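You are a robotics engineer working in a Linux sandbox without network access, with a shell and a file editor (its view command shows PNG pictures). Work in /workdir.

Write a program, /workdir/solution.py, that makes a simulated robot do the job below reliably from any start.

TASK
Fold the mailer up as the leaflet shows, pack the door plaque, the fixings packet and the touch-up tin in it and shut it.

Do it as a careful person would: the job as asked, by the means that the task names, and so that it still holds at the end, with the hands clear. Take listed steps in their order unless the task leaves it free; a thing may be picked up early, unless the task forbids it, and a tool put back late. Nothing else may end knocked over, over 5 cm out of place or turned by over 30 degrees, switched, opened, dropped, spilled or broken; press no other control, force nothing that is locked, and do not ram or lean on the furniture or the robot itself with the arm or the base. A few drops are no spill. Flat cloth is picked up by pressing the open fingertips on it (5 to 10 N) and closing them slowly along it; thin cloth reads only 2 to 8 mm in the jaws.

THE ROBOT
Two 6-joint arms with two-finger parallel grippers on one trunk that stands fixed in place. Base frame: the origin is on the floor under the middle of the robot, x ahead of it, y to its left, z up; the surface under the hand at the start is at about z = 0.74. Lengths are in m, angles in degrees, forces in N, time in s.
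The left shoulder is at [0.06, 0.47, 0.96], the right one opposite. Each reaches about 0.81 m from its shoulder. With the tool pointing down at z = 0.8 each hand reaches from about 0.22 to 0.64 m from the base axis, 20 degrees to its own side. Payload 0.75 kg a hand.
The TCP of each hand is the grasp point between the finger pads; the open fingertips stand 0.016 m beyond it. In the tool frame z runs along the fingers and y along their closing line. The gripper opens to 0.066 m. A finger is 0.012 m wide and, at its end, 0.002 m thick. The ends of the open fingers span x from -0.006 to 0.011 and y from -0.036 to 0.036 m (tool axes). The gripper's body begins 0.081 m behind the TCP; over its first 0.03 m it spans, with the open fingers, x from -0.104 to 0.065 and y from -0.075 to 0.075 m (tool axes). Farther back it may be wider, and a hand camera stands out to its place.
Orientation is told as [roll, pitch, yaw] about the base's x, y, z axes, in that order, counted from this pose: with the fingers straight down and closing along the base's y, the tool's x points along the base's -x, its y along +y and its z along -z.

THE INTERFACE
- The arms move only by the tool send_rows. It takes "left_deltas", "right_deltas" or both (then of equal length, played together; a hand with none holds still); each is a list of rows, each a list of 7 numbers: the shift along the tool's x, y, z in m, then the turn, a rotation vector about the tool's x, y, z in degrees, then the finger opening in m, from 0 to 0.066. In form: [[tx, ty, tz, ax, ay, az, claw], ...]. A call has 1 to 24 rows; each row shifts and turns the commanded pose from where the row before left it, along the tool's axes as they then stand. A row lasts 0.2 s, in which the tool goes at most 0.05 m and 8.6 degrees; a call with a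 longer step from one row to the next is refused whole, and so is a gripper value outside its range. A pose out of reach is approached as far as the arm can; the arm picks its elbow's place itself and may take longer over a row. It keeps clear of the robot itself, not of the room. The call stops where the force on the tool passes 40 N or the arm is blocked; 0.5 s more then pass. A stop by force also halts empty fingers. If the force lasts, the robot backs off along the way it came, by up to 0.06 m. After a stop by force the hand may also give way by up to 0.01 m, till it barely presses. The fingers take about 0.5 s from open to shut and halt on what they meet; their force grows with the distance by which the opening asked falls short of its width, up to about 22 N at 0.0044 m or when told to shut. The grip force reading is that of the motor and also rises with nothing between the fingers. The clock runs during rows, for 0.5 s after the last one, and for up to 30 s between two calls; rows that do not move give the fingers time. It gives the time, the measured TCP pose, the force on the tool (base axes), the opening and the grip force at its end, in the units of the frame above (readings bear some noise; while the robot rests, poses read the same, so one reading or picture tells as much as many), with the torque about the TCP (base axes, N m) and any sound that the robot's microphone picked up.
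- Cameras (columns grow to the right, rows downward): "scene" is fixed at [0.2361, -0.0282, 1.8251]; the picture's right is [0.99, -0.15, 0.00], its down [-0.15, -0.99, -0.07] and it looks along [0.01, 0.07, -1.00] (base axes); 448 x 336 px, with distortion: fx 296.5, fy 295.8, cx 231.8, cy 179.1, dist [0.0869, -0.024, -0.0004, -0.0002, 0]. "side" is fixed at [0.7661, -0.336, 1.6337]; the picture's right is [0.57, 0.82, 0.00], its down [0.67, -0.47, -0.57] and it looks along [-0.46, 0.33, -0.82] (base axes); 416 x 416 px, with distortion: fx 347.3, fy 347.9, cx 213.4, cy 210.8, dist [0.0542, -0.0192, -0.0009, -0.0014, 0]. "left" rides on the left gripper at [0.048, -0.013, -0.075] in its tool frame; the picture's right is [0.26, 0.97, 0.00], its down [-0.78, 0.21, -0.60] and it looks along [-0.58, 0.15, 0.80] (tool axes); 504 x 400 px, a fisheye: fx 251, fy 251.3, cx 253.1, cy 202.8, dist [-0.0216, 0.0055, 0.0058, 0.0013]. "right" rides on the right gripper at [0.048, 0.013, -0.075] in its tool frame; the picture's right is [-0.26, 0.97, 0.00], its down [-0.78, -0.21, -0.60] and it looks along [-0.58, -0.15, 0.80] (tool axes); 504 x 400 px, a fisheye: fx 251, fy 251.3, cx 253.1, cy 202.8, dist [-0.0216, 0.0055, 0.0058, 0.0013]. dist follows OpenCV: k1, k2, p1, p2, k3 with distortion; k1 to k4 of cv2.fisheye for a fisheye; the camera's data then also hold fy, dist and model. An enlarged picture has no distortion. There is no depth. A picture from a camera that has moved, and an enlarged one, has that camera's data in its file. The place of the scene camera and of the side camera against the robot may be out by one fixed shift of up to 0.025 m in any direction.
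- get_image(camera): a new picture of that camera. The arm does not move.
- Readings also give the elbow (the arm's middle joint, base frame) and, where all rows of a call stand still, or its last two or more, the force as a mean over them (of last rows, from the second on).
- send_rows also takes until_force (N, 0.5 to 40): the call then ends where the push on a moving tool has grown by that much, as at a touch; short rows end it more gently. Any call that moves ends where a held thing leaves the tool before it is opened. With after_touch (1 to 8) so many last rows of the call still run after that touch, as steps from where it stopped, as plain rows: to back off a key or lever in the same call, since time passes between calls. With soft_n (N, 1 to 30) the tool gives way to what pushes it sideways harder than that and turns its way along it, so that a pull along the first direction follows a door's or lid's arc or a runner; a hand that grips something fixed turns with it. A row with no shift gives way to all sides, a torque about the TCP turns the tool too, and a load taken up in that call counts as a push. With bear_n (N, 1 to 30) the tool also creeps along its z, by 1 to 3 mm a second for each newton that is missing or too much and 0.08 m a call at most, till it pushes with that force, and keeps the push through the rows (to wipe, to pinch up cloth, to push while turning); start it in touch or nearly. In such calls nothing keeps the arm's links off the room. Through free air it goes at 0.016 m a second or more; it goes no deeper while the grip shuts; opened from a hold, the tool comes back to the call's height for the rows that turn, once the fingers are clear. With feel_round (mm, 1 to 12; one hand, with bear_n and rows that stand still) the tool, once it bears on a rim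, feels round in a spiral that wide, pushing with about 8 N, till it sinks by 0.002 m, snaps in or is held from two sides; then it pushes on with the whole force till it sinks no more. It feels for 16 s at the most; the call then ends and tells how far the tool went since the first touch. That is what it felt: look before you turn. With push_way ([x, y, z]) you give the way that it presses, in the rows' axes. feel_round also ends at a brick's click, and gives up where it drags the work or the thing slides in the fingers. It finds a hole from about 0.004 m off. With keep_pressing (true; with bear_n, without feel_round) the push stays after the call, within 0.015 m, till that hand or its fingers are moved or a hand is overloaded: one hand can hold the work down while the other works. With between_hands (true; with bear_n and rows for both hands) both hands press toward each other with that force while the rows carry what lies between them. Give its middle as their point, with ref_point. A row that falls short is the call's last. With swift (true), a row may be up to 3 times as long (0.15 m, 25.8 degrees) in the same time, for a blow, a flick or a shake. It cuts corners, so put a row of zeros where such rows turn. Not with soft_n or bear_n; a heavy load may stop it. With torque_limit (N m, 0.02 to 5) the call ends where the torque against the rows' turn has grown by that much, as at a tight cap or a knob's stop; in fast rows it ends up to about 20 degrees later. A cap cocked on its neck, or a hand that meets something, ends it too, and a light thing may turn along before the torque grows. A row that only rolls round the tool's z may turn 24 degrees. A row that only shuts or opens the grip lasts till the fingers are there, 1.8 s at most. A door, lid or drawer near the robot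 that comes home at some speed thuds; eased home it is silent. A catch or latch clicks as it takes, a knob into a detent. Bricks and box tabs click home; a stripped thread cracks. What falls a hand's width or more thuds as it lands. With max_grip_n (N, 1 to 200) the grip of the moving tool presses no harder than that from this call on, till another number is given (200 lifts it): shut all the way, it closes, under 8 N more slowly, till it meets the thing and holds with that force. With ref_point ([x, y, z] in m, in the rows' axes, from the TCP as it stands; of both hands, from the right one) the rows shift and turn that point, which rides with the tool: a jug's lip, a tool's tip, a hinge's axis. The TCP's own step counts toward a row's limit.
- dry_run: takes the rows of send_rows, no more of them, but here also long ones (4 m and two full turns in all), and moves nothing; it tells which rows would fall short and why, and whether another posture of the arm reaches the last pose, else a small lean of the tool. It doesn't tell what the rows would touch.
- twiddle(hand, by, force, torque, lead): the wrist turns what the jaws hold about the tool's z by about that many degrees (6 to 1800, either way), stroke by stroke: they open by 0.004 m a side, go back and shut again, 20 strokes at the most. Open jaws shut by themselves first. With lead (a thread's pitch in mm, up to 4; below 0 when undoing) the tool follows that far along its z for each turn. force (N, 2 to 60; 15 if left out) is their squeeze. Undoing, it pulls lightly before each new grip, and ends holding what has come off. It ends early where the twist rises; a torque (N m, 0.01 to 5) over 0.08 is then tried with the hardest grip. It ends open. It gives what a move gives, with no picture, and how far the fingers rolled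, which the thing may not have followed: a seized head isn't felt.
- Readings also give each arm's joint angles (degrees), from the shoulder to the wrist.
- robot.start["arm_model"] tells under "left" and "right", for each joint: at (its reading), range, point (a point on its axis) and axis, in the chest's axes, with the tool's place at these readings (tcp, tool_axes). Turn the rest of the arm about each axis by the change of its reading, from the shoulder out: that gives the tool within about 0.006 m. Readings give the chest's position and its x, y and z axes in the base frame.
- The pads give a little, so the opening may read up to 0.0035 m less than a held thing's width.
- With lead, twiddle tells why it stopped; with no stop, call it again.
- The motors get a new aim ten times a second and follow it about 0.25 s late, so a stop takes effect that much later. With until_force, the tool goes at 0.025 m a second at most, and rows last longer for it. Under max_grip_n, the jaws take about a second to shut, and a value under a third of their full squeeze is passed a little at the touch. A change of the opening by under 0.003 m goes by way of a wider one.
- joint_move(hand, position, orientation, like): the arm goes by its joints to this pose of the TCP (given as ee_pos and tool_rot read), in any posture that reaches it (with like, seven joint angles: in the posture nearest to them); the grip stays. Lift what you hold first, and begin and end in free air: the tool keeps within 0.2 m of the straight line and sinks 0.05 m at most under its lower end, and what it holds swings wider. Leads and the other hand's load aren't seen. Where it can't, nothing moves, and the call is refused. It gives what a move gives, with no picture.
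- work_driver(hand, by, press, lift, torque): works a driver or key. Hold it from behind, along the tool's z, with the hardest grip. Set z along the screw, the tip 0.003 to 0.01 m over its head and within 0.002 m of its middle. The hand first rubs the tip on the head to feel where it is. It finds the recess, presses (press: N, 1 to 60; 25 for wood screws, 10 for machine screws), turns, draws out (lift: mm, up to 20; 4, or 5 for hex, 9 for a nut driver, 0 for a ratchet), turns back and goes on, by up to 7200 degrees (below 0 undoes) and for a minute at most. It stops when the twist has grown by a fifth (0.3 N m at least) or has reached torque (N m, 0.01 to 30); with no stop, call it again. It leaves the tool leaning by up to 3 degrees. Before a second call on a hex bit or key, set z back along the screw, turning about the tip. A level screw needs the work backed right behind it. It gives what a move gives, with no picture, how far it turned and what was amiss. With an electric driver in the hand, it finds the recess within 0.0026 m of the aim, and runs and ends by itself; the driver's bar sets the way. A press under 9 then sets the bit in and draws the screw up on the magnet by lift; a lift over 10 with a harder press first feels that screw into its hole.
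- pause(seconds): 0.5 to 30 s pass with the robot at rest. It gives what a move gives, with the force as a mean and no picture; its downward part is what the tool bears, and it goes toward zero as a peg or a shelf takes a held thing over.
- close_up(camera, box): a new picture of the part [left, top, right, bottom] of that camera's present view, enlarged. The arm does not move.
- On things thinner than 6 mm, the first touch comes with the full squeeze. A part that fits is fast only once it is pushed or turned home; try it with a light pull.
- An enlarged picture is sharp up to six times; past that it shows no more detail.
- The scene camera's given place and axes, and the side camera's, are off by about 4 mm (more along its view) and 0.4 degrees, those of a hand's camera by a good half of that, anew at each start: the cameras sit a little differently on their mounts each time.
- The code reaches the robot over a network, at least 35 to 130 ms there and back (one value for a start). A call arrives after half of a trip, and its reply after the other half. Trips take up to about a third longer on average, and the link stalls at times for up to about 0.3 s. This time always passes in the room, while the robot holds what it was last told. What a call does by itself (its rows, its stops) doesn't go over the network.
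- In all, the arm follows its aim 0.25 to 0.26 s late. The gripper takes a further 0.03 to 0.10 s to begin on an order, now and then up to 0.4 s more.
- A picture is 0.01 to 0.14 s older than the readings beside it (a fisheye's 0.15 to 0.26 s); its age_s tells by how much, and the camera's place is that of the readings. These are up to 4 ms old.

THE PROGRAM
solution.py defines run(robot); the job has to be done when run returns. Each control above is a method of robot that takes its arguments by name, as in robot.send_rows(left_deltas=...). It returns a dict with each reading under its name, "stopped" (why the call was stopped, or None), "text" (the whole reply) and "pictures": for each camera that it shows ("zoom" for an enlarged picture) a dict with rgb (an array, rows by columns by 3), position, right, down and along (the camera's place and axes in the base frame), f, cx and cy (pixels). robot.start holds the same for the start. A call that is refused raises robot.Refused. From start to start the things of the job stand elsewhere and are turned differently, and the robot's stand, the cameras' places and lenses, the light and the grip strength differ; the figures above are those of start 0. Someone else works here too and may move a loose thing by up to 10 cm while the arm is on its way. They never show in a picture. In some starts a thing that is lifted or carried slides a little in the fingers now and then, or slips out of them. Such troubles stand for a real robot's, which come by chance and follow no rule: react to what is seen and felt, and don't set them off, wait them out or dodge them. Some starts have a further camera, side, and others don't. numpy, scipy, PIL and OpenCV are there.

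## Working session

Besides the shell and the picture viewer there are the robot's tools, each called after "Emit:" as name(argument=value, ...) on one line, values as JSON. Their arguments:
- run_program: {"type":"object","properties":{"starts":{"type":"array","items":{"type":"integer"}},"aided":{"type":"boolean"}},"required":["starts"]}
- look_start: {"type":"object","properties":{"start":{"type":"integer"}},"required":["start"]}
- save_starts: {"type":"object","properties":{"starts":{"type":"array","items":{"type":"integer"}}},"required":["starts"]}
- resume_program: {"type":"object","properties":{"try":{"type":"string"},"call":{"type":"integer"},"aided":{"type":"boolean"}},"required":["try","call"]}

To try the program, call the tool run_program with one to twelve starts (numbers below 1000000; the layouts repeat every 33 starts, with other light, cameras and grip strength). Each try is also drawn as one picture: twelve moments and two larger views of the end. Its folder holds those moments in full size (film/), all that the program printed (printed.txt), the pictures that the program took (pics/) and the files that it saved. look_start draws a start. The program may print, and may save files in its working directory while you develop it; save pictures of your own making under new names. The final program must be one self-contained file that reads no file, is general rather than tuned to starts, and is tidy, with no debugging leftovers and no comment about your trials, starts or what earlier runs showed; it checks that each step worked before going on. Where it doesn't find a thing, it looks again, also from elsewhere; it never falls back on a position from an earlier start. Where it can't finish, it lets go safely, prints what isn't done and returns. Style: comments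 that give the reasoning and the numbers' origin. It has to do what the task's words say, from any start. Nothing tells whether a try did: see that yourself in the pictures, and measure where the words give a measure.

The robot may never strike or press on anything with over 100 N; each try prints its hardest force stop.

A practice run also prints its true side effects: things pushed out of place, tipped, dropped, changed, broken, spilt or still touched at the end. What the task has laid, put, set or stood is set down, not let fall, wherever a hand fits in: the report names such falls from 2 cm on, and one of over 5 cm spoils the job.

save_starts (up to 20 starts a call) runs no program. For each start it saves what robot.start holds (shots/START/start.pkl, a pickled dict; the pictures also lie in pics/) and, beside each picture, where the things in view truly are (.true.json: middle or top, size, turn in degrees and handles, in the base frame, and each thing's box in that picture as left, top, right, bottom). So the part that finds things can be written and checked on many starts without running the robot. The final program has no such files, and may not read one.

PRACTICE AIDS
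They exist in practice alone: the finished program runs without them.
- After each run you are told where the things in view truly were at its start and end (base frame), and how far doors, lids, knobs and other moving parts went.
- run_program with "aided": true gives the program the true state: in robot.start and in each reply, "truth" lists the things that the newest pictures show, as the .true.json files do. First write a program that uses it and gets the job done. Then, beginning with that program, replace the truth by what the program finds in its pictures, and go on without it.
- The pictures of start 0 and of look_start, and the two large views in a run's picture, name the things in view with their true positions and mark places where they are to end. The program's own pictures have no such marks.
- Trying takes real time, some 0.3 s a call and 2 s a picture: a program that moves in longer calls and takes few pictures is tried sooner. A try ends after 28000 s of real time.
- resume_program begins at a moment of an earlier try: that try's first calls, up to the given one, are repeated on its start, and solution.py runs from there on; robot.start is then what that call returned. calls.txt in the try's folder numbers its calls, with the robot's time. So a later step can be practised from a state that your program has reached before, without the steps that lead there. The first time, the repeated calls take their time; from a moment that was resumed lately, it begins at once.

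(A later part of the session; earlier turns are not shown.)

```bash
cd /workdir; cat src/p2_sight.py; cat /tmp/h2.py; cat /tmp/ed1.py
```

```text
# ------------------------------------------------------------------------------ the mailer's model

class Panel:
    """A stiff piece of the 3 mm card, drawn as it lies in the flat blank."""

    def __init__(self, parent, pivot, axis, outline):
        self.parent, self.pivot, self.axis = parent, np.array([*pivot, 0.0]), np.array([*axis, 0.0])
        outline = np.array(outline, np.float32)
        outline = outline if cv2.contourArea(outline, True) > 0 else outline[::-1].copy()
        self.corner = outline.min(0) - 2
        self.mask = np.zeros(np.ceil(outline.max(0) + 2 - self.corner).astype(int)[::-1], np.uint8)
        cv2.fillPoly(self.mask, [np.round(outline - self.corner).astype(np.int32)], 1)
        self.outline, self.points, self.normals = [], [], []
        for a, b in zip(outline, np.roll(outline, -1, 0)):
            d, length = b - a, np.linalg.norm(b - a)
            self.outline += [[*(a + d * t), 0] for t in np.arange(0, 1, 1 / np.ceil(length / 30))]
            for t in (np.arange(length // 6) + 0.5) / max(length // 6, 1):
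                self.points.append([*(a + d * t), 0])
                self.normals.append([d[1] / length, -d[0] / length, 0])
        self.outline, self.points, self.normals = map(np.array, (self.outline, self.points, self.normals))

    def covers(self, points):
        i = np.round(points[:, :2] - self.corner).astype(int)
        i = np.clip(i, 0, np.array(self.mask.shape[::-1]) - 1)
        return self.mask[i[:, 1], i[:, 0]] > 0


def make_panels():
    """The blank's panels, measured in enlarged pictures. A hinge's angle is 0 when flat and grows inward."""
    def both(half):
        return half + [(-x, y) for x, y in half[::-1]]

    notch = [(11 * cos(a), -118.7 + 11 * sin(a)) for a in (67, 45, 22, 0)]
    tuck = [(77, 223.6)] + [(55 + 22 * cos(a), 260 + 22 * sin(a)) for a in (0, 22, 45, 67, 90)]
    panels = {
        "floor": Panel(None, (0, 0), (0, 0), both([(93.3, -54), (93.3, 54)])),
        "front": Panel("floor", (0, -54), (-1, 0), both(notch + [(89.9, -118.7), (89.9, -54)])),
        "back": Panel("floor", (0, 54), (1, 0), both([(89.9, 54), (89.9, 118.9)])),
        "lid": Panel("back", (0, 118.9), (1, 0), both([(82, 118.9), (82, 223.6)])),
        "tuck": Panel("lid", (0, 223.6), (1, 0), both(tuck)),
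    }
    ear = [(89.9, 57.2), (135.5, 57.2), (139, 61), (139, 100.4), (114.5, 114.7), (89.9, 116)]
    inner = [(165.2, -50), (226.8, -48), (226.8, -39), (230.2, -36.5), (230.2, -20), (226.8, -17.5)]
    wing = [(82, 122), (90, 122.3), (96.5, 124.8), (109.3, 132.6), (118.6, 141), (128.3, 152.5),
            (137.3, 165.4), (137.3, 196.5), (82, 217)]
    for h, s in SIDE.items():
        for name, parent, outline in (
                ("outer", "floor", [(93.3, -54), (98, -55), (158.3, -55), (158.3, 55), (98, 55), (93.3, 54)]),
                ("top", f"{h} outer", [(158.3, -50.5), (165.2, -50.5), (165.2, 50.5), (158.3, 50.5)]),
                ("inner", f"{h} top", inner + [(x, -y) for x, y in inner[::-1]]),
                ("back ear", "back", ear),
                ("front ear", "front", [(x, -y) for x, y in ear]),
                ("wing", "lid", wing)):
            panels[f"{h} {name}"] = Panel(parent, (s * outline[0][0], 0), (0, -s), [(s * x, y) for x, y in outline])
    for panel in panels.values():       # a cut edge has no card next to it in the blank
        beyond = panel.points + 1.5 * panel.normals
        panel.cut = ~np.any([other.covers(beyond) for other in panels.values() if other is not panel], 0)
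    return panels


PANELS = make_panels()


def folded(angles):
    """For each panel the turn and shift that take it from the flat blank to its place."""
    placed = {"floor": (np.eye(3), np.array([0, 0, 1.5]))}
    for name, panel in PANELS.items():
        if panel.parent:
            R, t = placed[panel.parent]
            Q = turn(panel.axis, angles.get(name, 0.0))
            placed[name] = (R @ Q, R @ (panel.pivot - Q @ panel.pivot) + t)
    return placed


def outlines(placed):
    return [PANELS[name].outline @ R.T + t for name, (R, t) in placed.items()]


def hits(eye, points, placed):
    """Distance from the eye to the first card on the ray through each point."""
    rays = (points - eye) / np.linalg.norm(points - eye, axis=1, keepdims=True)
    first = np.full(len(points), np.inf)
    for name, (R, t) in placed.items():
        e, d = (eye - t) @ R, rays @ R
        s = np.clip(-e[2] / (d[:, 2] + 1e-9), -1, 5000)
        first = np.where((s > 0) & PANELS[name].covers(e + d * s[:, None]), np.minimum(first, s), first)
    return first


def visible_edges(eye, placed):
    """Where the white of the card ends, as seen from `eye`: panel names, points, directions away from the white.

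    It ends at the outline against the table, and on both sides of a cut edge, which is dark.
    """
    names, local, outward, world, beyond, rim, far = [], [], [], [], [], [], []
    for name, (R, t) in placed.items():
        panel, e = PANELS[name], (eye - t) @ R
        rays = (e - panel.points) / np.linalg.norm(e - panel.points, axis=1, keepdims=True)
        shows_rim = panel.cut & (np.sum(rays * panel.normals, 1) > 0.25)
        for is_far, keep in ((False, np.abs(rays[:, 2]) > 0.08), (True, shows_rim)):
            lift = (-1.5 if is_far else 1.5) * np.sign(e[2]) * EZ
            p = panel.points[keep] + lift
            away = np.tile(-lift / 1.5, (len(p), 1)) if is_far else panel.normals[keep]
            names += [name] * len(p)
            far += [is_far] * len(p)
            local.append(p)
            outward.append(away)
            rim.append(shows_rim[keep])
            world.append(p @ R.T + t)
            beyond.append((p + 3 * panel.normals[keep] + 2 * lift * is_far) @ R.T + t)
    local, outward, world, beyond = map(np.vstack, (local, outward, world, beyond))
    names, far, rim = np.array(names), np.array(far), np.concatenate(rim)
    distance = np.linalg.norm(world - eye, axis=1)
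    on_card = np.isfinite(hits(eye, beyond, placed))
    keep = (hits(eye, world, placed) > distance - 5) & np.where(far, on_card, rim | ~on_card)
    return names[keep], local[keep], outward[keep]


def on_panels(names, local, placed):
    index = {name: i for i, name in enumerate(placed)}
    i = [index[name] for name in names]
    R, t = (np.array(part)[i] for part in zip(*placed.values()))
    return np.einsum("nij,nj->ni", R, local) + t


# ----------------------------------------------------------------------------- fitting to pictures

def sample(image, uv):
    """The image at pixels (rows of them); NaN outside."""
    return cv2.remap(image, uv.astype(np.float32), None, cv2.INTER_LINEAR,
                     borderMode=cv2.BORDER_CONSTANT, borderValue=float("nan"))


def fill(cam, polygons, shape, scale=1.0):
    """Mask of polygons in the base frame, in a picture shrunk by `scale`."""
    mask = np.zeros(shape[:2], np.uint8)
    uv = np.clip((project(cam, np.vstack(polygons)) + 0.5) * scale - 0.5, -2000, 2000)
    for part in np.split(np.round(uv * 8).astype(np.int32), np.cumsum([len(p) for p in polygons])[:-1]):
        cv2.fillPoly(mask, [part], 1, shift=3)
    return mask


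def gauss_newton(residuals, x, spread, scale, rounds=3):
    """Robust least squares with a prior of x = 0 +- spread. Gives x, the residuals and their information on x."""
    for _ in range(rounds):
        r = residuals(x)
        J = np.stack([(residuals(x + d) - r) / d.sum() for d in np.diag(spread * 1e-3)], 1)
        w = 1 / (1 + (r / scale) ** 2) ** 2
        H = J.T @ (J * w[:, None])
        x = x - np.linalg.solve(H + np.diag(spread**-2), J.T @ (w * r) + x / spread**2)
    return x, residuals(x), H


def climb(score, x, spread, sizes=(1.5, 0.75, 0.35)):
    """Raise a score that has no gradient by trying ever smaller steps along each unknown."""
    best = score(x)
    for size in sizes:
        for _ in range(4):
            before = best
            for d in np.diag(spread * size):
                for trial in (x + d, x - d):
                    value = score(trial)
                    if value > best:
                        best, x = value, trial
                        break
            if best == before:
                break
    return x, best


class View:
    """A picture sorted into card (+1), table and other coloured things (-1) and the dark robot (0)."""

    SHRINK = 0.5

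    def __init__(self, cam, place, angles, doubt, white=None):
        self.cam, self.doubt = cam, np.repeat(doubt, 3)     # how far the camera may be turned and shifted
        rgb = cv2.GaussianBlur(cam["rgb"].astype(np.float32), (0, 0), 0.7) + 4
        if white is None:       # the brightest part of where the mailer is expected tells what white looks like
            near = fill(cam, [place.point(p) for p in outlines(folded(angles))], rgb.shape) > 0
            near = near if near.sum() > 500 else np.ones_like(near)
            low = rgb.min(2)
            white = np.median(rgb[near & (low >= 0.85 * np.percentile(low[near], 97))], 0)
        self.white, self.colour = white, rgb / white
        self.light, high = self.colour.min(2), self.colour.max(2)
        tint = 1 - self.light / high
        self.card = ((tint < 0.24) & (self.light > 0.45)).astype(np.float32) - ((tint > 0.3) & (high > 0.2))
        self.small = cv2.resize(self.card, None, fx=self.SHRINK, fy=self.SHRINK, interpolation=cv2.INTER_AREA)
        dark = ((self.light < 0.4) & (tint < 0.3) | (high < 0.15)).astype(np.uint8)
        self.hidden = cv2.dilate(cv2.morphologyEx(dark, cv2.MORPH_OPEN, np.ones((7, 7))), np.ones((5, 5))).astype(np.float32)

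    def overlap(self, cam, polygons):
        return float(np.sum(self.small * fill(cam, polygons, self.small.shape, self.SHRINK)))

    def match(self, cam, place, placed, radius):
        """Pair the model's visible edge points with the nearest strong end of white, up to `radius` px off."""
        names, local, outward = visible_edges(place.local(cam["position"]), placed)
        along = np.cross(outward, EZ)
        edge_on = np.abs(outward[:, 2]) > 0.5
        for name in set(names[edge_on]):
            panel, these = PANELS[name], edge_on & (names == name)
            nearest = np.linalg.norm(local[these, None, :2] - panel.points[:, :2], axis=2).argmin(1)
            along[these] = np.cross(panel.normals[nearest], EZ)
        points = place.point(on_panels(names, local, placed))
        uv = project(cam, points)
        tangent, away = (project(cam, place.point(on_panels(names, local + d, placed))) - uv for d in (along, outward))
        normal = tangent[:, ::-1] * [1, -1] / (np.linalg.norm(tangent, axis=1, keepdims=True) + 1e-9)
        normal *= np.sign(np.sum(normal * away, 1))[:, None]
        d = np.arange(-radius - 2, radius + 2.1, 0.5)
        line = uv[:, None] + d[:, None] * normal[:, None]
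        light = sample(self.light, line)
        drop = np.nan_to_num((light[:, :-4] - light[:, 4:]) * (light[:, :-4] > 0.45) * (sample(self.hidden, line)[:, 4:] == 0))
        d, i = d[2:-2], np.arange(len(uv))
        j = np.clip(np.argmax(drop * np.exp(-0.5 * (d / radius) ** 2), 1), 1, len(d) - 2)
        a, b, c = drop[i, j - 1], drop[i, j], drop[i, j + 1]
        offset = d[j] + 0.5 * np.clip(0.5 * (a - c) / np.minimum(a - 2 * b + c, -1e-6), -1, 1)
        in_view = (sample(self.hidden, uv[:, None])[:, 0] == 0) & ((points - cam["position"]) @ cam["along"] > 0.02)
        ok = in_view & (b > 0.1)
        return names[ok], local[ok], (uv + offset[:, None] * normal)[ok], normal[ok], names[in_view]


def fit_edges(views, state, x, spread, radii):
    """Fit the unknowns x to the edges; state(x) gives the cameras, the mailer's place and its angles.

    Gives x, the information on it, and for each view the panels of the points that fit and of all in view.
    """
    for radius in radii:
        cams, place, angles = state(x)
        pairs = [view.match(cam, place, folded(angles), radius) for view, cam in zip(views, cams)]

        def residuals(x):
            cams, place, angles = state(x)
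            placed = folded(angles)
            return np.concatenate([np.sum((project(cam, place.point(on_panels(names, local, placed))) - uv) * normal, 1)
                                   for cam, (names, local, uv, normal, _) in zip(cams, pairs)])

        x, r, H = gauss_newton(residuals, x, spread, max(0.8, radius / 4), rounds=2)
    good = np.split(np.abs(r) < 1.2, np.cumsum([len(p[0]) for p in pairs])[:-1])
    return x, H, [(p[0][g], p[4]) for p, g in zip(pairs, good)]


def search(view, place, angles, reach, degrees):
    """The place within `reach` and `degrees` where the model covers the most card; for a camera above."""
    cam, polygons, best = view.cam, outlines(folded(angles)), (-np.inf, place)
    uv = project(cam, place.origin + [[0, 0, 0], [0.01, 0, 0], [0, 0.01, 0]]) * View.SHRINK
    to_table = np.linalg.inv((uv[1:] - uv[0]).T / 0.01)
    n = int(reach / np.linalg.norm(to_table[:, 0]))
    shifts = np.stack(np.meshgrid(*[np.arange(-n, n + 1)] * 2), -1) @ to_table.T
    padded = np.pad(view.small, n)
    for yaw in place.yaw + np.radians(np.arange(-degrees, degrees + 1, 4)):
        turned = Place(*place.xyr[:2], yaw)
        mask = fill(cam, [turned.point(p) for p in polygons], view.small.shape, View.SHRINK)
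        score = cv2.matchTemplate(padded, mask.astype(np.float32), cv2.TM_CCORR)
        score[np.linalg.norm(shifts, axis=2) > reach] = -np.inf
        i = np.unravel_index(score.argmax(), score.shape)
        if score[i] > best[0]:
            best = (score[i], Place(*(place.xyr[:2] + shifts[i]), yaw))
    return best[1]


def edge_score(views, cams, place, angles):
    """How many of the model's edge points lie on an edge in the pictures, less the 3 in 10 that chance gives."""
    placed, total = folded(angles), 0.0
    for view, cam in zip(views, cams):
        names, local, uv, normal, in_view = view.match(cam, place, placed, 3)
        miss = np.sum((project(cam, place.point(on_panels(names, local, placed))) - uv) * normal, 1)
        total += np.sum(np.exp(-miss**2 / 4)) - 0.3 * len(in_view)
    return total


# The share of the first camera's edge points that fit tells whether the mailer was found; the score, of all
# cameras and less what chance gives, tells which of several fits is the best.
Fit = namedtuple("Fit", "place angles share score")


def track(views, place, angles, doubts, loose, sought=None):
    """Fit the mailer's place (in doubt by `loose` m) and its angles (by 2.5 degrees, unless `doubts` says more)."""
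    hinges, angles = list(angles), dict(angles)
    n = 3 + len(hinges)
    spread = np.concatenate([[loose, loose, loose / 0.15], [doubts.get(k, 2.5) for k in hinges]] + [v.doubt for v in views])

    def mailer(x):
        return Place(*(place.xyr + x[:3])), {k: angles[k] + d for k, d in zip(hinges, x[3:])}

    def state(x):
        return ([nudged(v.cam, x[n + 6 * i:n + 6 * i + 6]) for i, v in enumerate(views)], *mailer(x))

    def overlap(x):
        at, bent = mailer(x)
        polygons = [at.point(p) for p in outlines(folded(bent))]
        return sum(v.overlap(v.cam, polygons) for v in views) - 12 * np.sum((x / spread[:n]) ** 2)

    x = np.r_[climb(overlap, np.zeros(n), spread[:n])[0], np.zeros(6 * len(views))]
    x = fit_edges(views, state, x, spread, (8, 6, 4, 3))[0]
    if sought:      # a fold that failed is far from its expected angle, where no fit would find it: try them all
        cams, at, bent = state(x)
        offsets = np.arange(-24 - angles[sought], 40, 3)
        scores = [edge_score(views, cams, at, dict(bent, **{sought: angles[sought] + d})) for d in offsets]
        angles[sought] += offsets[np.argmax(scores + 4 * np.exp(-(offsets / doubts[sought] / 2) ** 2))]
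        x[3 + hinges.index(sought)] = 0
    x, _, seen = fit_edges(views, state, x, spread, (3, 2))
    return Fit(*mailer(x), len(seen[0][0]) / max(len(seen[0][1]), 60), sum(len(good) - 0.3 * len(in_view) for good, in_view in seen))


# ------------------------------------------------------------------------------------ calibration

def locate_camera(view, blank, about):
    """The true pose of a camera from its view of the flat blank: a nudge about `about`, and the information on it."""
    spread, polygons = view.doubt, [blank.point(p) for p in outlines(folded({}))]
    x = climb(lambda x: view.overlap(nudged(view.cam, x, about), polygons) - 30 * np.sum((x / spread) ** 2),
              np.zeros(6), spread, (0.8, 0.4, 0.2, 0.1))[0]
    x, H, [(good, in_view)] = fit_edges([view], lambda x: ([nudged(view.cam, x, about)], blank, {}), x, spread, (14, 10, 7, 5, 3, 2))
    return (x, H) if len(good) > max(50, 0.6 * len(in_view)) else None


def locate_mount(mounted, opening):
    """How a hand's camera sits on its mount, from the outline of the open fingers: a nudge and the information on it."""
    points, along = [], []
    near, far = np.array([7.74, 0, 16.3]), np.array([-1.69, 0, 16.3])      # corners of a finger's end, in mm
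    for s in (1, -1):
        for p, q, ts in ((near, far, np.linspace(0.2, 0.8, 6)),
                         (far, np.array([-17.95, 4.27, -30]), np.linspace(0.06, 0.8, 10)),
                         (np.array([14.47, 14.4, -15]), near + [0, 2.14, 0], np.linspace(0.2, 0.92, 10))):
            points += [((p + (q - p) * t) / 1000 + [0, opening / 2, 0]) * [1, s, 1] for t in ts]
            along += [unit(q - p) * [s, 1, s]] * len(ts)
    points, along, x = np.array(points), np.array(along), np.zeros(6)
    red = cv2.GaussianBlur(np.minimum(mounted["rgb"][..., 0], 150).astype(np.float32), (0, 0), 0.6)
    for radius in (20, 12, 8, 5, 3, 2, 2):
        uv = project(nudged(mounted, x), points)
        tangent = project(nudged(mounted, x), points + along * 1e-4) - uv
        normal = tangent[:, ::-1] * [-1, 1] / np.linalg.norm(tangent, axis=1, keepdims=True)
        d = np.arange(-radius - 1.5, radius + 1.6, 0.25)
        profile = sample(red, uv[:, None] + d[:, None] * normal[:, None])
        rise = profile[:, 12:] - profile[:, :-12]
        target, ok = uv + d[6:-6][rise.argmax(1)][:, None] * normal, rise.max(1) > 15
        x, _, H = gauss_newton(lambda x: np.sum((project(nudged(mounted, x), points) - target) * normal, 1)[ok],
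                               x, 3 * Arm.SPREAD[11:], max(0.5, radius / 5))
    return x, H


def weights(H, turn_floor, shift_floor):
    """A matrix that whitens the error of a nudge; the floors stand for what no picture can resolve."""
    C = np.linalg.inv(H + np.eye(6)) + np.diag(np.repeat([turn_floor, shift_floor], 3) ** 2)
    return np.linalg.cholesky(np.linalg.inv(C)).T


# One hand picture of the blank: the joints, the camera in the tool's frame, where it was found to be
# in the blank's own frame (in m), the TCP there, and the weights of that finding.
Sighting = namedtuple("Sighting", "q mounted found about weights")


def fit_arms(arms, sightings, mounts, blank):
    """Fit both arms' errors and the blank's place to the sightings. Gives that place."""
    def axes(cam):
        return np.stack([cam["right"], cam["down"], cam["along"]], 1)

    def misfits(x):
        at = Place(*x[-3:])
        for h, errors in zip(HANDS, np.split(x[:-3], 2)):
            for s in sightings[h]:
                cam = carried(arms[h].camera(s.mounted, s.q, errors), at.R.T, -at.R.T @ at.origin)
                Q = axes(s.found) @ axes(cam).T
                yield s.weights @ np.r_[blank.R @ rotvec(Q), blank.R @ (s.found["position"] - s.about - Q @ (cam["position"] - s.about))]

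    def residuals(x):
        out = [(x[-3:] - blank.xyr) / [0.015, 0.015, 0.008]]        # what the fixed camera may be off by
        for h, errors in zip(HANDS, np.split(x[:-3], 2)):
            out += [errors / Arm.SPREAD, mounts[h][1] @ (errors[11:] - mounts[h][0])]
        return np.concatenate(out + [r / (1 + r @ r / 25) ** 0.4 for r in misfits(x)])

    x = np.concatenate([arms[h].errors for h in HANDS] + [blank.xyr])
    x = least_squares(residuals, x, x_scale=np.r_[Arm.SPREAD, Arm.SPREAD, 0.01, 0.01, 0.01], max_nfev=25).x
    for h, errors in zip(HANDS, np.split(x[:-3], 2)):
        arms[h].errors = errors
    return Place(*x[-3:])
import pickle,numpy as np
out=pickle.load(open('/tmp/h1.pkl','rb')); print(len(out))
for wa,wt in((0,0),(0.005,0),(0.01,0),(0.02,0),(0,0.01),(0,0.02),(0,0.04)):
    bad=[]; marg=[]
    for f,k,true,prior,doubt,est,rec in out:
        a=np.array(list(rec)); v=np.array(list(rec.values())); s=v[:,0]+wa*v[:,1]-wt*v[:,2]+4*np.exp(-((a-prior)/doubt/2)**2)
        e=a[s.argmax()]
        if abs(e-true)>7: bad.append(f'{f[:-4].replace("_start","-").replace("/look",":")} {k[0]+k[-4:]} {true:.0f}>{e:.0f}')
        far=abs(a-true)>15; marg.append((s[~far].max()-s[far].max(),k))
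    print(wa,wt,len(bad),bad[:8],[(round(m),k[0]+k[-4:]) for m,k in sorted(marg)[:8]])
def sub(f,*pairs):
    f='/workdir/src/'+f; s=open(f).read()
    for a,b in zip(pairs[::2],pairs[1::2]):
        assert s.count(a)==1,(s.count(a),a); s=s.replace(a,b)
    open(f,'w').write(s)
```

```bash
cd /workdir; cat /tmp/h1.py; cat tools/go.sh; cat /tmp/e4.py | head -40; cat src/p1_base.py
```

```text
import sys,os,glob,pickle; os.environ['OPENBLAS_NUM_THREADS']='1'; sys.path.insert(0,'/workdir')
import prog; from prog import *
cv2.setNumThreads(1)
def unpack_cam(c): return dict(c,rgb=cv2.imdecode(c['rgb'],1))
out=[]
for f in sorted(glob.glob('/workdir/runs/11[0-3]_start*/look*.pkl')):
    d=pickle.load(open(f,'rb')); k=d['prior'][3]
    if d['kind']!='look' or not k.get('sought'): continue
    place,angles,changed,_=d['prior']; sought=k['sought']
    if sought not in d['now']: continue
    angles=dict(angles,**{n:a for n,(a,_) in changed.items()}); doubts={n:s for n,(_,s) in changed.items()}
    views=[View(unpack_cam(c),place,angles,(0.004,0.0012) if n in HANDS else (0.0003,0.0005)) for n,c in d['pics']]
    rec={}
    def es(vs,cams,at,bent,_e=edge_score):
        polygons=[at.point(p) for p in outlines(folded(bent))]; v=vs[0]
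        m=fill(cams[0],polygons,v.small.shape,View.SHRINK); px=np.linalg.norm(np.diff(project(cams[0],at.point([[0,0,0],[1,0,0]])),axis=0))*View.SHRINK
        s=_e(vs,cams,at,bent); rec[bent[sought]]=(s,np.sum(v.small*m)/px**2,np.sum((v.small<0)*m)/px**2); return s
    prog.edge_score=es; fit=track(views,place,angles,doubts,0.005,sought); prog.edge_score=edge_score
    out.append((f[14:],sought,d['now'][sought],angles[sought],doubts[sought],fit.angles[sought],rec))
    pickle.dump(out,open('/tmp/h1.pkl','wb'))
#!/bin/bash
# usage: go.sh "python kwargs for play"
cd /workdir; tools/build.sh || exit 1
printf 'import sys; sys.path.insert(0,"/workdir")\nfrom dv import *\ndef run(robot): play(robot,%s)\n' "$1" > solution.py; python3 -c "import solution"
import sys; sys.path.insert(0,'/workdir')
from dry2 import *
j=Dry(); j.thr=-99; j.stand_back(); j.place=Place(.33,.05,-1.4); j.drag_blank(); j.body.error=lambda h:np.zeros(3); j.white={'left':0,'right':0}
j.WALL_SPOT=(0.388,0.005,-97)
j.items=dict(zip(ITEMS,[Place(.298,.356,.4),Place(.5,-.358,2.6),Place(.384,-.418,0)]))
for n in 'pry_wing lift_back pinch_back carry_forward crease_front raise_front left_side hand_over right_side crease_tuck right_wing left_wing pack_items shut_lid stand_back'.split():
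    j.thr=3; j.card=n in('left_wing','pack_items','shut_lid'); j.angle.update(front=82) if n=='left_side' else 0; print('--',n); getattr(j,n)()
"""Fold the mailer as its leaflet shows, pack the three things in it and shut it.

Card springs back, so each crease is bent beyond its final angle while the other hand holds the
mailer. Between the steps a model of the mailer (its place and hinge angles) is fitted to the
pictures; this aims the next step and tells whether the last one worked.

The mailer's frame is in mm: X to the right, Y from the front wall toward the lid, z up, with the
origin under the middle of the floor. The base frame is in m. Angles are in degrees unless they
belong to a joint, a rotation vector or a yaw.
"""
import time
from collections import namedtuple
from contextlib import contextmanager, suppress

import cv2
import numpy as np
from scipy.optimize import least_squares
from scipy.spatial.transform import Rotation

HANDS = ("left", "right")
SIDE = {"left": -1, "right": 1}             # sign of X on each hand's side of the mailer
TABLE = 0.74
MAX_OPEN = 0.066
R_DOWN = np.diag([-1.0, 1.0, -1.0])         # tool axes at roll = pitch = yaw = 0
TIP = np.array([0.003, 0.0, 0.0163])        # middle of the shut fingers' end, in the tool frame
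EX, EY, EZ = np.eye(3)

# A waypoint: TCP, tool axes, opening (None keeps it) and the force that the fingertips shall give.
Way = namedtuple("Way", "p R grip push", defaults=(None, np.zeros(3)))


class Trouble(Exception):
    """A step did not work."""


class Blocked(Trouble):
    """The robot stopped a move because the hand met something."""


# ---------------------------------------------------------------------------------- geometry

def rot(v):
    return cv2.Rodrigues(np.asarray(v, float))[0]


def turn(axis, degrees):
    return rot(axis * np.radians(degrees))


def rotvec(R):
    return Rotation.from_matrix(R).as_rotvec()


def unit(v):
    return np.asarray(v, float) / np.linalg.norm(v)


def cos(degrees):
    return np.cos(np.radians(degrees))


def sin(degrees):
    return np.sin(np.radians(degrees))


def frame(z, y):
    """Tool axes with the fingers along z, closing as nearly along y as they can."""
    z = unit(z)
    y = unit(np.asarray(y, float) - z * np.dot(y, z))
    return np.stack([np.cross(y, z), y, z], 1)


def project(cam, points):
    """Pixels of points in the base frame."""
    d = np.atleast_2d(points) - cam["position"]
    x, y, z = d @ cam["right"], d @ cam["down"], d @ cam["along"]
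    if cam.get("model") == "fisheye":
        r = np.hypot(x, y) + 1e-12
        a = np.minimum(np.arctan2(r, z), 1.5)
        scale = a * (1 + a * a * np.polyval(cam["dist"][::-1], a * a)) / r
        u, v = x * scale, y * scale
    else:
        u, v = x / np.maximum(z, 1e-3), y / np.maximum(z, 1e-3)
        if cam.get("model") == "radial":
            k1, k2, p1, p2, k3 = cam["dist"]
            r2 = np.minimum(u * u + v * v, 1.5)
            s = 1 + k1 * r2 + k2 * r2**2 + k3 * r2**3
            u, v = (u * s + 2 * p1 * u * v + p2 * (r2 + 2 * u * u),
                    v * s + p1 * (r2 + 2 * v * v) + 2 * p2 * u * v)
    return np.stack([cam["f"] * u + cam["cx"], cam.get("fy", cam["f"]) * v + cam["cy"]], 1)


def carried(cam, R, t):
    """The camera after the rigid motion x -> R x + t."""
    return dict(cam, position=R @ cam["position"] + t, **{k: R @ cam[k] for k in ("right", "down", "along")})


def nudged(cam, x, about=None):
    """The camera turned by x[:3] about a point (its own place, if none) and shifted by x[3:]."""
    about = cam["position"] if about is None else about
    R = rot(x[:3])
    return carried(cam, R, about - R @ about + x[3:])


class Place:
    """A frame that lies on the table; its own coordinates are in mm."""

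    def __init__(self, x, y, yaw):
        self.xyr = np.array([x, y, yaw], float)
        self.origin, self.yaw, self.R = np.array([x, y, TABLE]), yaw, rot([0, 0, yaw])

    def point(self, local):
        return self.origin + np.asarray(local, float) @ self.R.T / 1000

    def local(self, point):
        return (point - self.origin) @ self.R * 1000

    def world(self, w):
        return w and Way(self.point(w.p), self.R @ w.R, w.grip, self.R @ w.push)

    def own(self, w):
        return Way(self.local(w.p), self.R.T @ w.R, w.grip, self.R.T @ w.push)

    def path(self, goal, step):
        """Places from here to the goal; a point 0.15 m off the origin goes about `step` each time."""
        d = goal.xyr - self.xyr
        n = 1 + int(max(np.hypot(*d[:2]), 0.15 * abs(d[2])) / step)
        return [Place(*(self.xyr + d * (i + 1) / n)) for i in range(n)]

    def near(self, other, distance, degrees):
        d = other.xyr - self.xyr
        return np.hypot(*d[:2]) < distance and abs(d[2]) < np.radians(degrees)


# -------------------------------------------------------------------------------------- arms

JOINTS = [0, 1, 3, 4, 5, 6]                 # the third of the seven readings is no real joint
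# Measured on the joints: how far each trails its aim when last driven down or up (friction and
# sag), and its stiffness in N m per radian, which turns a wanted force into an offset of the aim.
LAG = np.radians([[-0.15, -1.85, -0.3, -0.1, -0.3, -0.3], [0.15, 0.25, 0.65, 0.3, 0.1, 0.1]])
STIFFNESS = np.array([140.0, 170, 250, 70, 100, 30])


class Arm:
    """One arm: where it truly is, and which rows bring it to a wanted pose."""

    # Spread of the errors in `self.errors`: six joint zeros, shift (3) and tilt (2) of the arm's
    # foot, turn (3) and shift (3) of the camera on its mount.
    SPREAD = np.r_[0.03, 0.02, 0.02, 0.07, 0.07, 0.05, [0.01] * 3, [0.002] * 2, [0.003] * 3, [0.0025] * 3]

    def __init__(self, name, start):
        model = start["arm_model"][name]
        chest, axes = np.array(start["chest position"]), np.array(start["chest axes"]).T
        self.name = name
        self.at = np.radians(model["at"])[JOINTS]
        self.limits = np.radians(model["range"])[JOINTS]
        self.axes = [axes @ unit(model["axis"][j]) for j in JOINTS]
        self.points = [chest + axes @ model["point"][j] for j in JOINTS]
        self.tcp = chest + axes @ model["tcp"]
        self.tool = Rotation.from_matrix(axes @ np.array(model["tool_axes"]).T).as_matrix()
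        self.errors = np.zeros(len(self.SPREAD))
        self.lag = LAG.copy()
        self.read(start)
        self.resync()
        self.grip = min(self.opening, MAX_OPEN)

    def nominal(self, q):
        """TCP, tool axes and Jacobian as the robot itself reckons them."""
        R, t, axes, points = np.eye(3), np.zeros(3), [], []
        for axis, point, angle in zip(self.axes, self.points, q - self.at):
            axis, point = R @ axis, R @ point + t
            Q = rot(axis * angle)
            R, t = Q @ R, Q @ (t - point) + point
            axes.append(axis)
            points.append(point)
        p = R @ self.tcp + t
        return p, R @ self.tool, np.vstack([np.transpose(axes), np.cross(axes, p - np.array(points)).T])

    def actual(self, q, errors=None):
        """The same with the arm's errors taken into account."""
        e = self.errors if errors is None else errors
        p, R, J = self.nominal(q + e[:6])
        Q = rot([e[9], e[10], 0])
        return self.points[1] + Q @ (p - self.points[1]) + e[6:9], Q @ R, J

    def solve(self, p, R, q, model=None):
        """Joint angles near q for a pose, or None."""
        for _ in range(40):
            p1, R1, J = (model or self.actual)(q)
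            e = np.r_[rotvec(R @ R1.T), p - p1]
            if np.abs(e).max() < 1e-5:
                return q
            dq = np.linalg.solve(J.T @ J + 1e-6 * np.eye(6), J.T @ e)
            q = q + dq * min(1, 0.3 / np.abs(dq).max())
        return None

    def posture(self, p, R):
        """Joint angles for a pose with the wrist bent the usual way, wherever the arm is now."""
        for wrist in ([0, 0], [0.8, -0.5], [-0.8, -0.5]):
            q = self.solve(p, R, self.at + [0, 0.3, 0, *wrist, 0])
            if q is not None:
                if np.sin(q[4]) < 0:
                    q = q + [0, 0, 0, np.pi, -2 * q[4], np.pi]
                return (q + np.pi) % (2 * np.pi) - np.pi
        return None

    def allows(self, q, margin=0.0):
        return q is not None and np.all(q > self.limits[:, 0] + margin) and np.all(q < self.limits[:, 1] - margin)

    def read(self, reply):
        R = Rotation.from_euler("xyz", reply[self.name + "_tool_rot"], degrees=True).as_matrix() @ R_DOWN
        self.reading = (np.array(reply[self.name + "_ee_pos"]), R)
        self.opening = reply[self.name + "_opening"]
        # The pose is told more finely than the joint angles, so these are refined from it.
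        q = np.radians(reply[self.name + "_joint angles"])[JOINTS]
        fine = self.solve(*self.reading, q, self.nominal)
        self.q = fine if fine is not None and np.abs(fine - q).max() < 0.01 else q

    def resync(self):
        """After a stop the robot goes on from the measured pose."""
        self.aim, self.goal_q = self.reading, self.q.copy()
        self.sense, self.bend, self.push = np.zeros(6), np.zeros(6), np.zeros(3)
        self.lead, self.scale = np.zeros(6), np.ones(6)

    @property
    def pose(self):
        return Way(*self.actual(self.q)[:2], self.opening)

    @property
    def goal(self):
        return Way(*self.actual(self.goal_q)[:2], self.grip, self.push)

    def mounted(self, cam):
        """The data of a picture just taken, in the tool's frame."""
        p, R = self.reading
        return carried(cam, R.T, -R.T @ p)

    def camera(self, mounted, q=None, errors=None):
        """Where the hand's camera truly is."""
        e = self.errors if errors is None else errors
        p, R, _ = self.actual(self.q if q is None else q, e)
        return carried(nudged(mounted, e[11:]), R, p)

    def row(self, q, grip, push):
        """The row that brings the joints to q: it aims past q by their lag and by the push."""
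        _, R, J = self.nominal(q)
        bend = J.T @ np.r_[np.cross(R @ TIP, push), push] / STIFFNESS
        self.sense = np.clip(self.sense + (q + bend - self.goal_q - self.bend) / np.radians(0.15), -1, 1)
        self.goal_q, self.grip, self.push, self.bend = q, grip, push, bend
        self.scale[1] = np.hypot(*(self.aim[0] - self.points[1])[:2]) / 0.5        # the shoulder's lag grows with the reach
        self.lead = self.scale * (self.lag[0] + (self.lag[1] - self.lag[0]) * (self.sense + 1) / 2)
        (p0, R0), self.aim = self.aim, self.nominal(q + bend + self.lead)[:2]
        return np.r_[R0.T @ (self.aim[0] - p0), np.degrees(rotvec(R0.T @ self.aim[1])), grip]

    def learn(self, joints, gain):
        """Correct the lag of these joints toward what they show now, after a move in free air."""
        shown = (self.goal_q + self.lead - self.q) / self.scale
        for j in np.flatnonzero(joints & (np.abs(self.sense) > 0.99)):
            side = int(self.sense[j] > 0)
            self.lag[side, j] += gain * np.clip(shown[j] - self.lag[side, j], -0.015, 0.015)
        self.lag = np.clip(self.lag, LAG - 0.025, LAG + 0.025)
        self.lag[1] = np.maximum(self.lag[1], self.lag[0] + 0.4 * (LAG[1] - LAG[0]))


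class Body:
    """Moves both arms along waypoints in the base frame. A waypoint None waits for one row."""

    def __init__(self, robot):
        self.robot = robot
        self.arm = {h: Arm(h, robot.start) for h in HANDS}
        self.clicks, self.just_moved = 0, False

    def take(self, reply):
        self.just_moved = True
        for arm in self.arm.values():
            arm.read(reply)
        self.clicks += sum(line.count("click") for line in reply["text"].split("\n") if "heard" in line)
        return reply

    def pause(self, seconds):
        self.take(self.robot.pause(seconds=seconds))

    def move(self, ways, step=0.025, free=False):
        """Go in straight lines; the hands pass their n-th waypoints together."""
        now = {h: self.arm[h].goal for h in ways}
        q = {h: self.arm[h].goal_q for h in ways}
        plan = {h: [] for h in ways}
        for i in range(max(map(len, ways.values()))):
            to = {h: (w[i] if i < len(w) else None) or now[h] for h, w in ways.items()}
            spin = {h: rotvec(now[h].R.T @ to[h].R) for h in ways}
            # At most `step`, 6.5 degrees and 3 N a row.
            n = int(np.ceil(max(max(1, np.linalg.norm(to[h].p - now[h].p) / step, np.degrees(np.linalg.norm(spin[h])) / 6.5,
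                                    np.linalg.norm(to[h].push - now[h].push) / 3) for h in ways) - 1e-3))
            for h in ways:
                a, b = now[h], to[h]
                now[h] = b = b._replace(grip=a.grip if b.grip is None else min(b.grip, MAX_OPEN))
                for t in np.arange(1, n + 1) / n:
                    q[h] = self.arm[h].solve(a.p + (b.p - a.p) * t, a.R @ rot(spin[h] * t), q[h])
                    if not self.arm[h].allows(q[h]):
                        raise Trouble(f"the {h} hand cannot reach {np.round(b.p, 3)}")
                    plan[h].append((q[h], b.grip, a.push + (b.push - a.push) * t))
        self.send(plan, free)

    def travel(self, ways, straight=False):
        """Go evenly in the joints through free air, so that the wrist unwinds on the way.

        With `straight` the TCP keeps to straight lines meanwhile.
        """
        now = {h: (self.arm[h].goal_q, self.arm[h].grip) for h in ways}
        plan = {h: [] for h in ways}
        for i in range(max(map(len, ways.values()))):
            to = dict(now)
            for h, w in ways.items():
                if i < len(w) and w[i]:
                    q = self.arm[h].posture(w[i].p, w[i].R)
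                    if not self.arm[h].allows(q):
                        raise Trouble(f"the {h} hand cannot reach {np.round(w[i].p, 3)}")
                    to[h] = (q, now[h][1] if w[i].grip is None else w[i].grip)
            n = 1 + int(max(np.max(np.degrees(np.abs(to[h][0] - now[h][0])) / [4, 4, 5, 8, 7, 8]) for h in ways))
            for h in ways:
                arm, first, last = self.arm[h], now[h][0], to[h][0]
                for t in np.arange(1, n + 1) / n:
                    q = first + (last - first) * t
                    if straight:
                        level = arm.solve(arm.actual(first)[0] * (1 - t) + arm.actual(last)[0] * t, arm.actual(q)[1], q)
                        q = level if arm.allows(level) and np.abs(level - q).max() < 0.5 else q
                    plan[h].append((q, to[h][1], np.zeros(3)))
            now = to
        self.send(plan)

    def send(self, plan, free=False, eased=0):
        """Play a plan: for each hand a list of (joint angles, opening, push)."""
        before = {h: self.arm[h].q for h in plan}
        rows, owner = {h: [] for h in plan}, []
        for i, steps in enumerate(zip(*plan.values())):
            new = [self.arm[h].row(*s) for h, s in zip(plan, steps)]
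            # A change of lag or push can lengthen a row beyond 0.05 m or 8.6 degrees; split it then.
            n = 1 + int(max(max(np.linalg.norm(d[:3]) / 0.048, np.linalg.norm(d[3:6]) / 8.4) for d in new))
            owner += [i] * n
            for h, d in zip(plan, new):
                rows[h] += [np.r_[d[:3] @ rot(np.radians(d[3:6]) * k / n) / n, d[3:6] / n, d[6]].tolist() for k in range(n)]
        for k in range(0, len(owner), 24):
            reply = self.take(self.robot.send_rows(**{h + "_deltas": rows[h][k:k + 24] for h in rows}))
            if reply["stopped"] or "out of reach" in reply["text"]:
                return self.go_on(plan, owner[k:], reply, eased)
        if free:
            for h, steps in plan.items():
                last = steps[-1][0] - (steps[-2][0] if len(steps) > 1 else before[h])
                self.arm[h].learn((np.abs(self.arm[h].q - before[h]) > np.radians(0.3)) & (np.abs(last) > np.radians(0.1)), 0.4)

    def go_on(self, plan, owner, reply, eased):
        """Finish a plan that was stopped for a harmless reason, or raise Trouble."""
        held = {h: (a.goal_q, a.grip, a.push) for h, a in self.arm.items()}
        for arm in self.arm.values():
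            arm.resync()
        why = reply["stopped"] or "out of reach"
        if "stopped in row " not in reply["text"]:
            raise Blocked(why)
        first = owner[int(reply["text"].split("stopped in row ")[1].split()[0]) - 1]
        count = len(next(iter(plan.values())))
        rest = {h: plan[h][first:] if h in plan else [held[h]] * (count - first) for h in HANDS}
        # Card that springs out of the fingers ends the call too; the steps' own checks judge that.
        if "left the tool" in reply["text"]:
            return self.send(rest, eased=eased)
        # The force reading holds the joints' friction, so a wanted push alone can trip the 40 N stop.
        if eased < 2 and max(np.linalg.norm(steps[0][2]) for steps in rest.values()) > 8:
            return self.send({h: [(q, g, 0.75 * f) for q, g, f in steps] for h, steps in rest.items()}, eased=eased + 1)
        raise Blocked(why)

    def error(self, hand):
        return self.arm[hand].pose.p - self.arm[hand].goal.p

    def settle(self, *hands):
        """In free air, bring the hands to within 1 mm of their goals."""
        lags = {h: self.arm[h].lag.copy() for h in hands}
        for _ in range(4):
            late = [self.arm[h] for h in hands if np.linalg.norm(self.error(h)) > 0.001]
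            if not late:
                return
            for arm in late:
                e = arm.goal_q - arm.q
                off = np.abs(e) > np.radians([0.05, 0.05, 0.08, 0.15, 0.12, 0.3])
                arm.learn(off, 0.9)
                arm.sense = np.where(off, np.sign(e), arm.sense)
            self.send({arm.name: [(arm.goal_q, arm.grip, arm.push)] * 2 for arm in late})
        for h in hands:
            if np.linalg.norm(self.error(h)) > 0.004:       # it leans on something, which says nothing of its lag
                self.arm[h].lag = lags[h]
```

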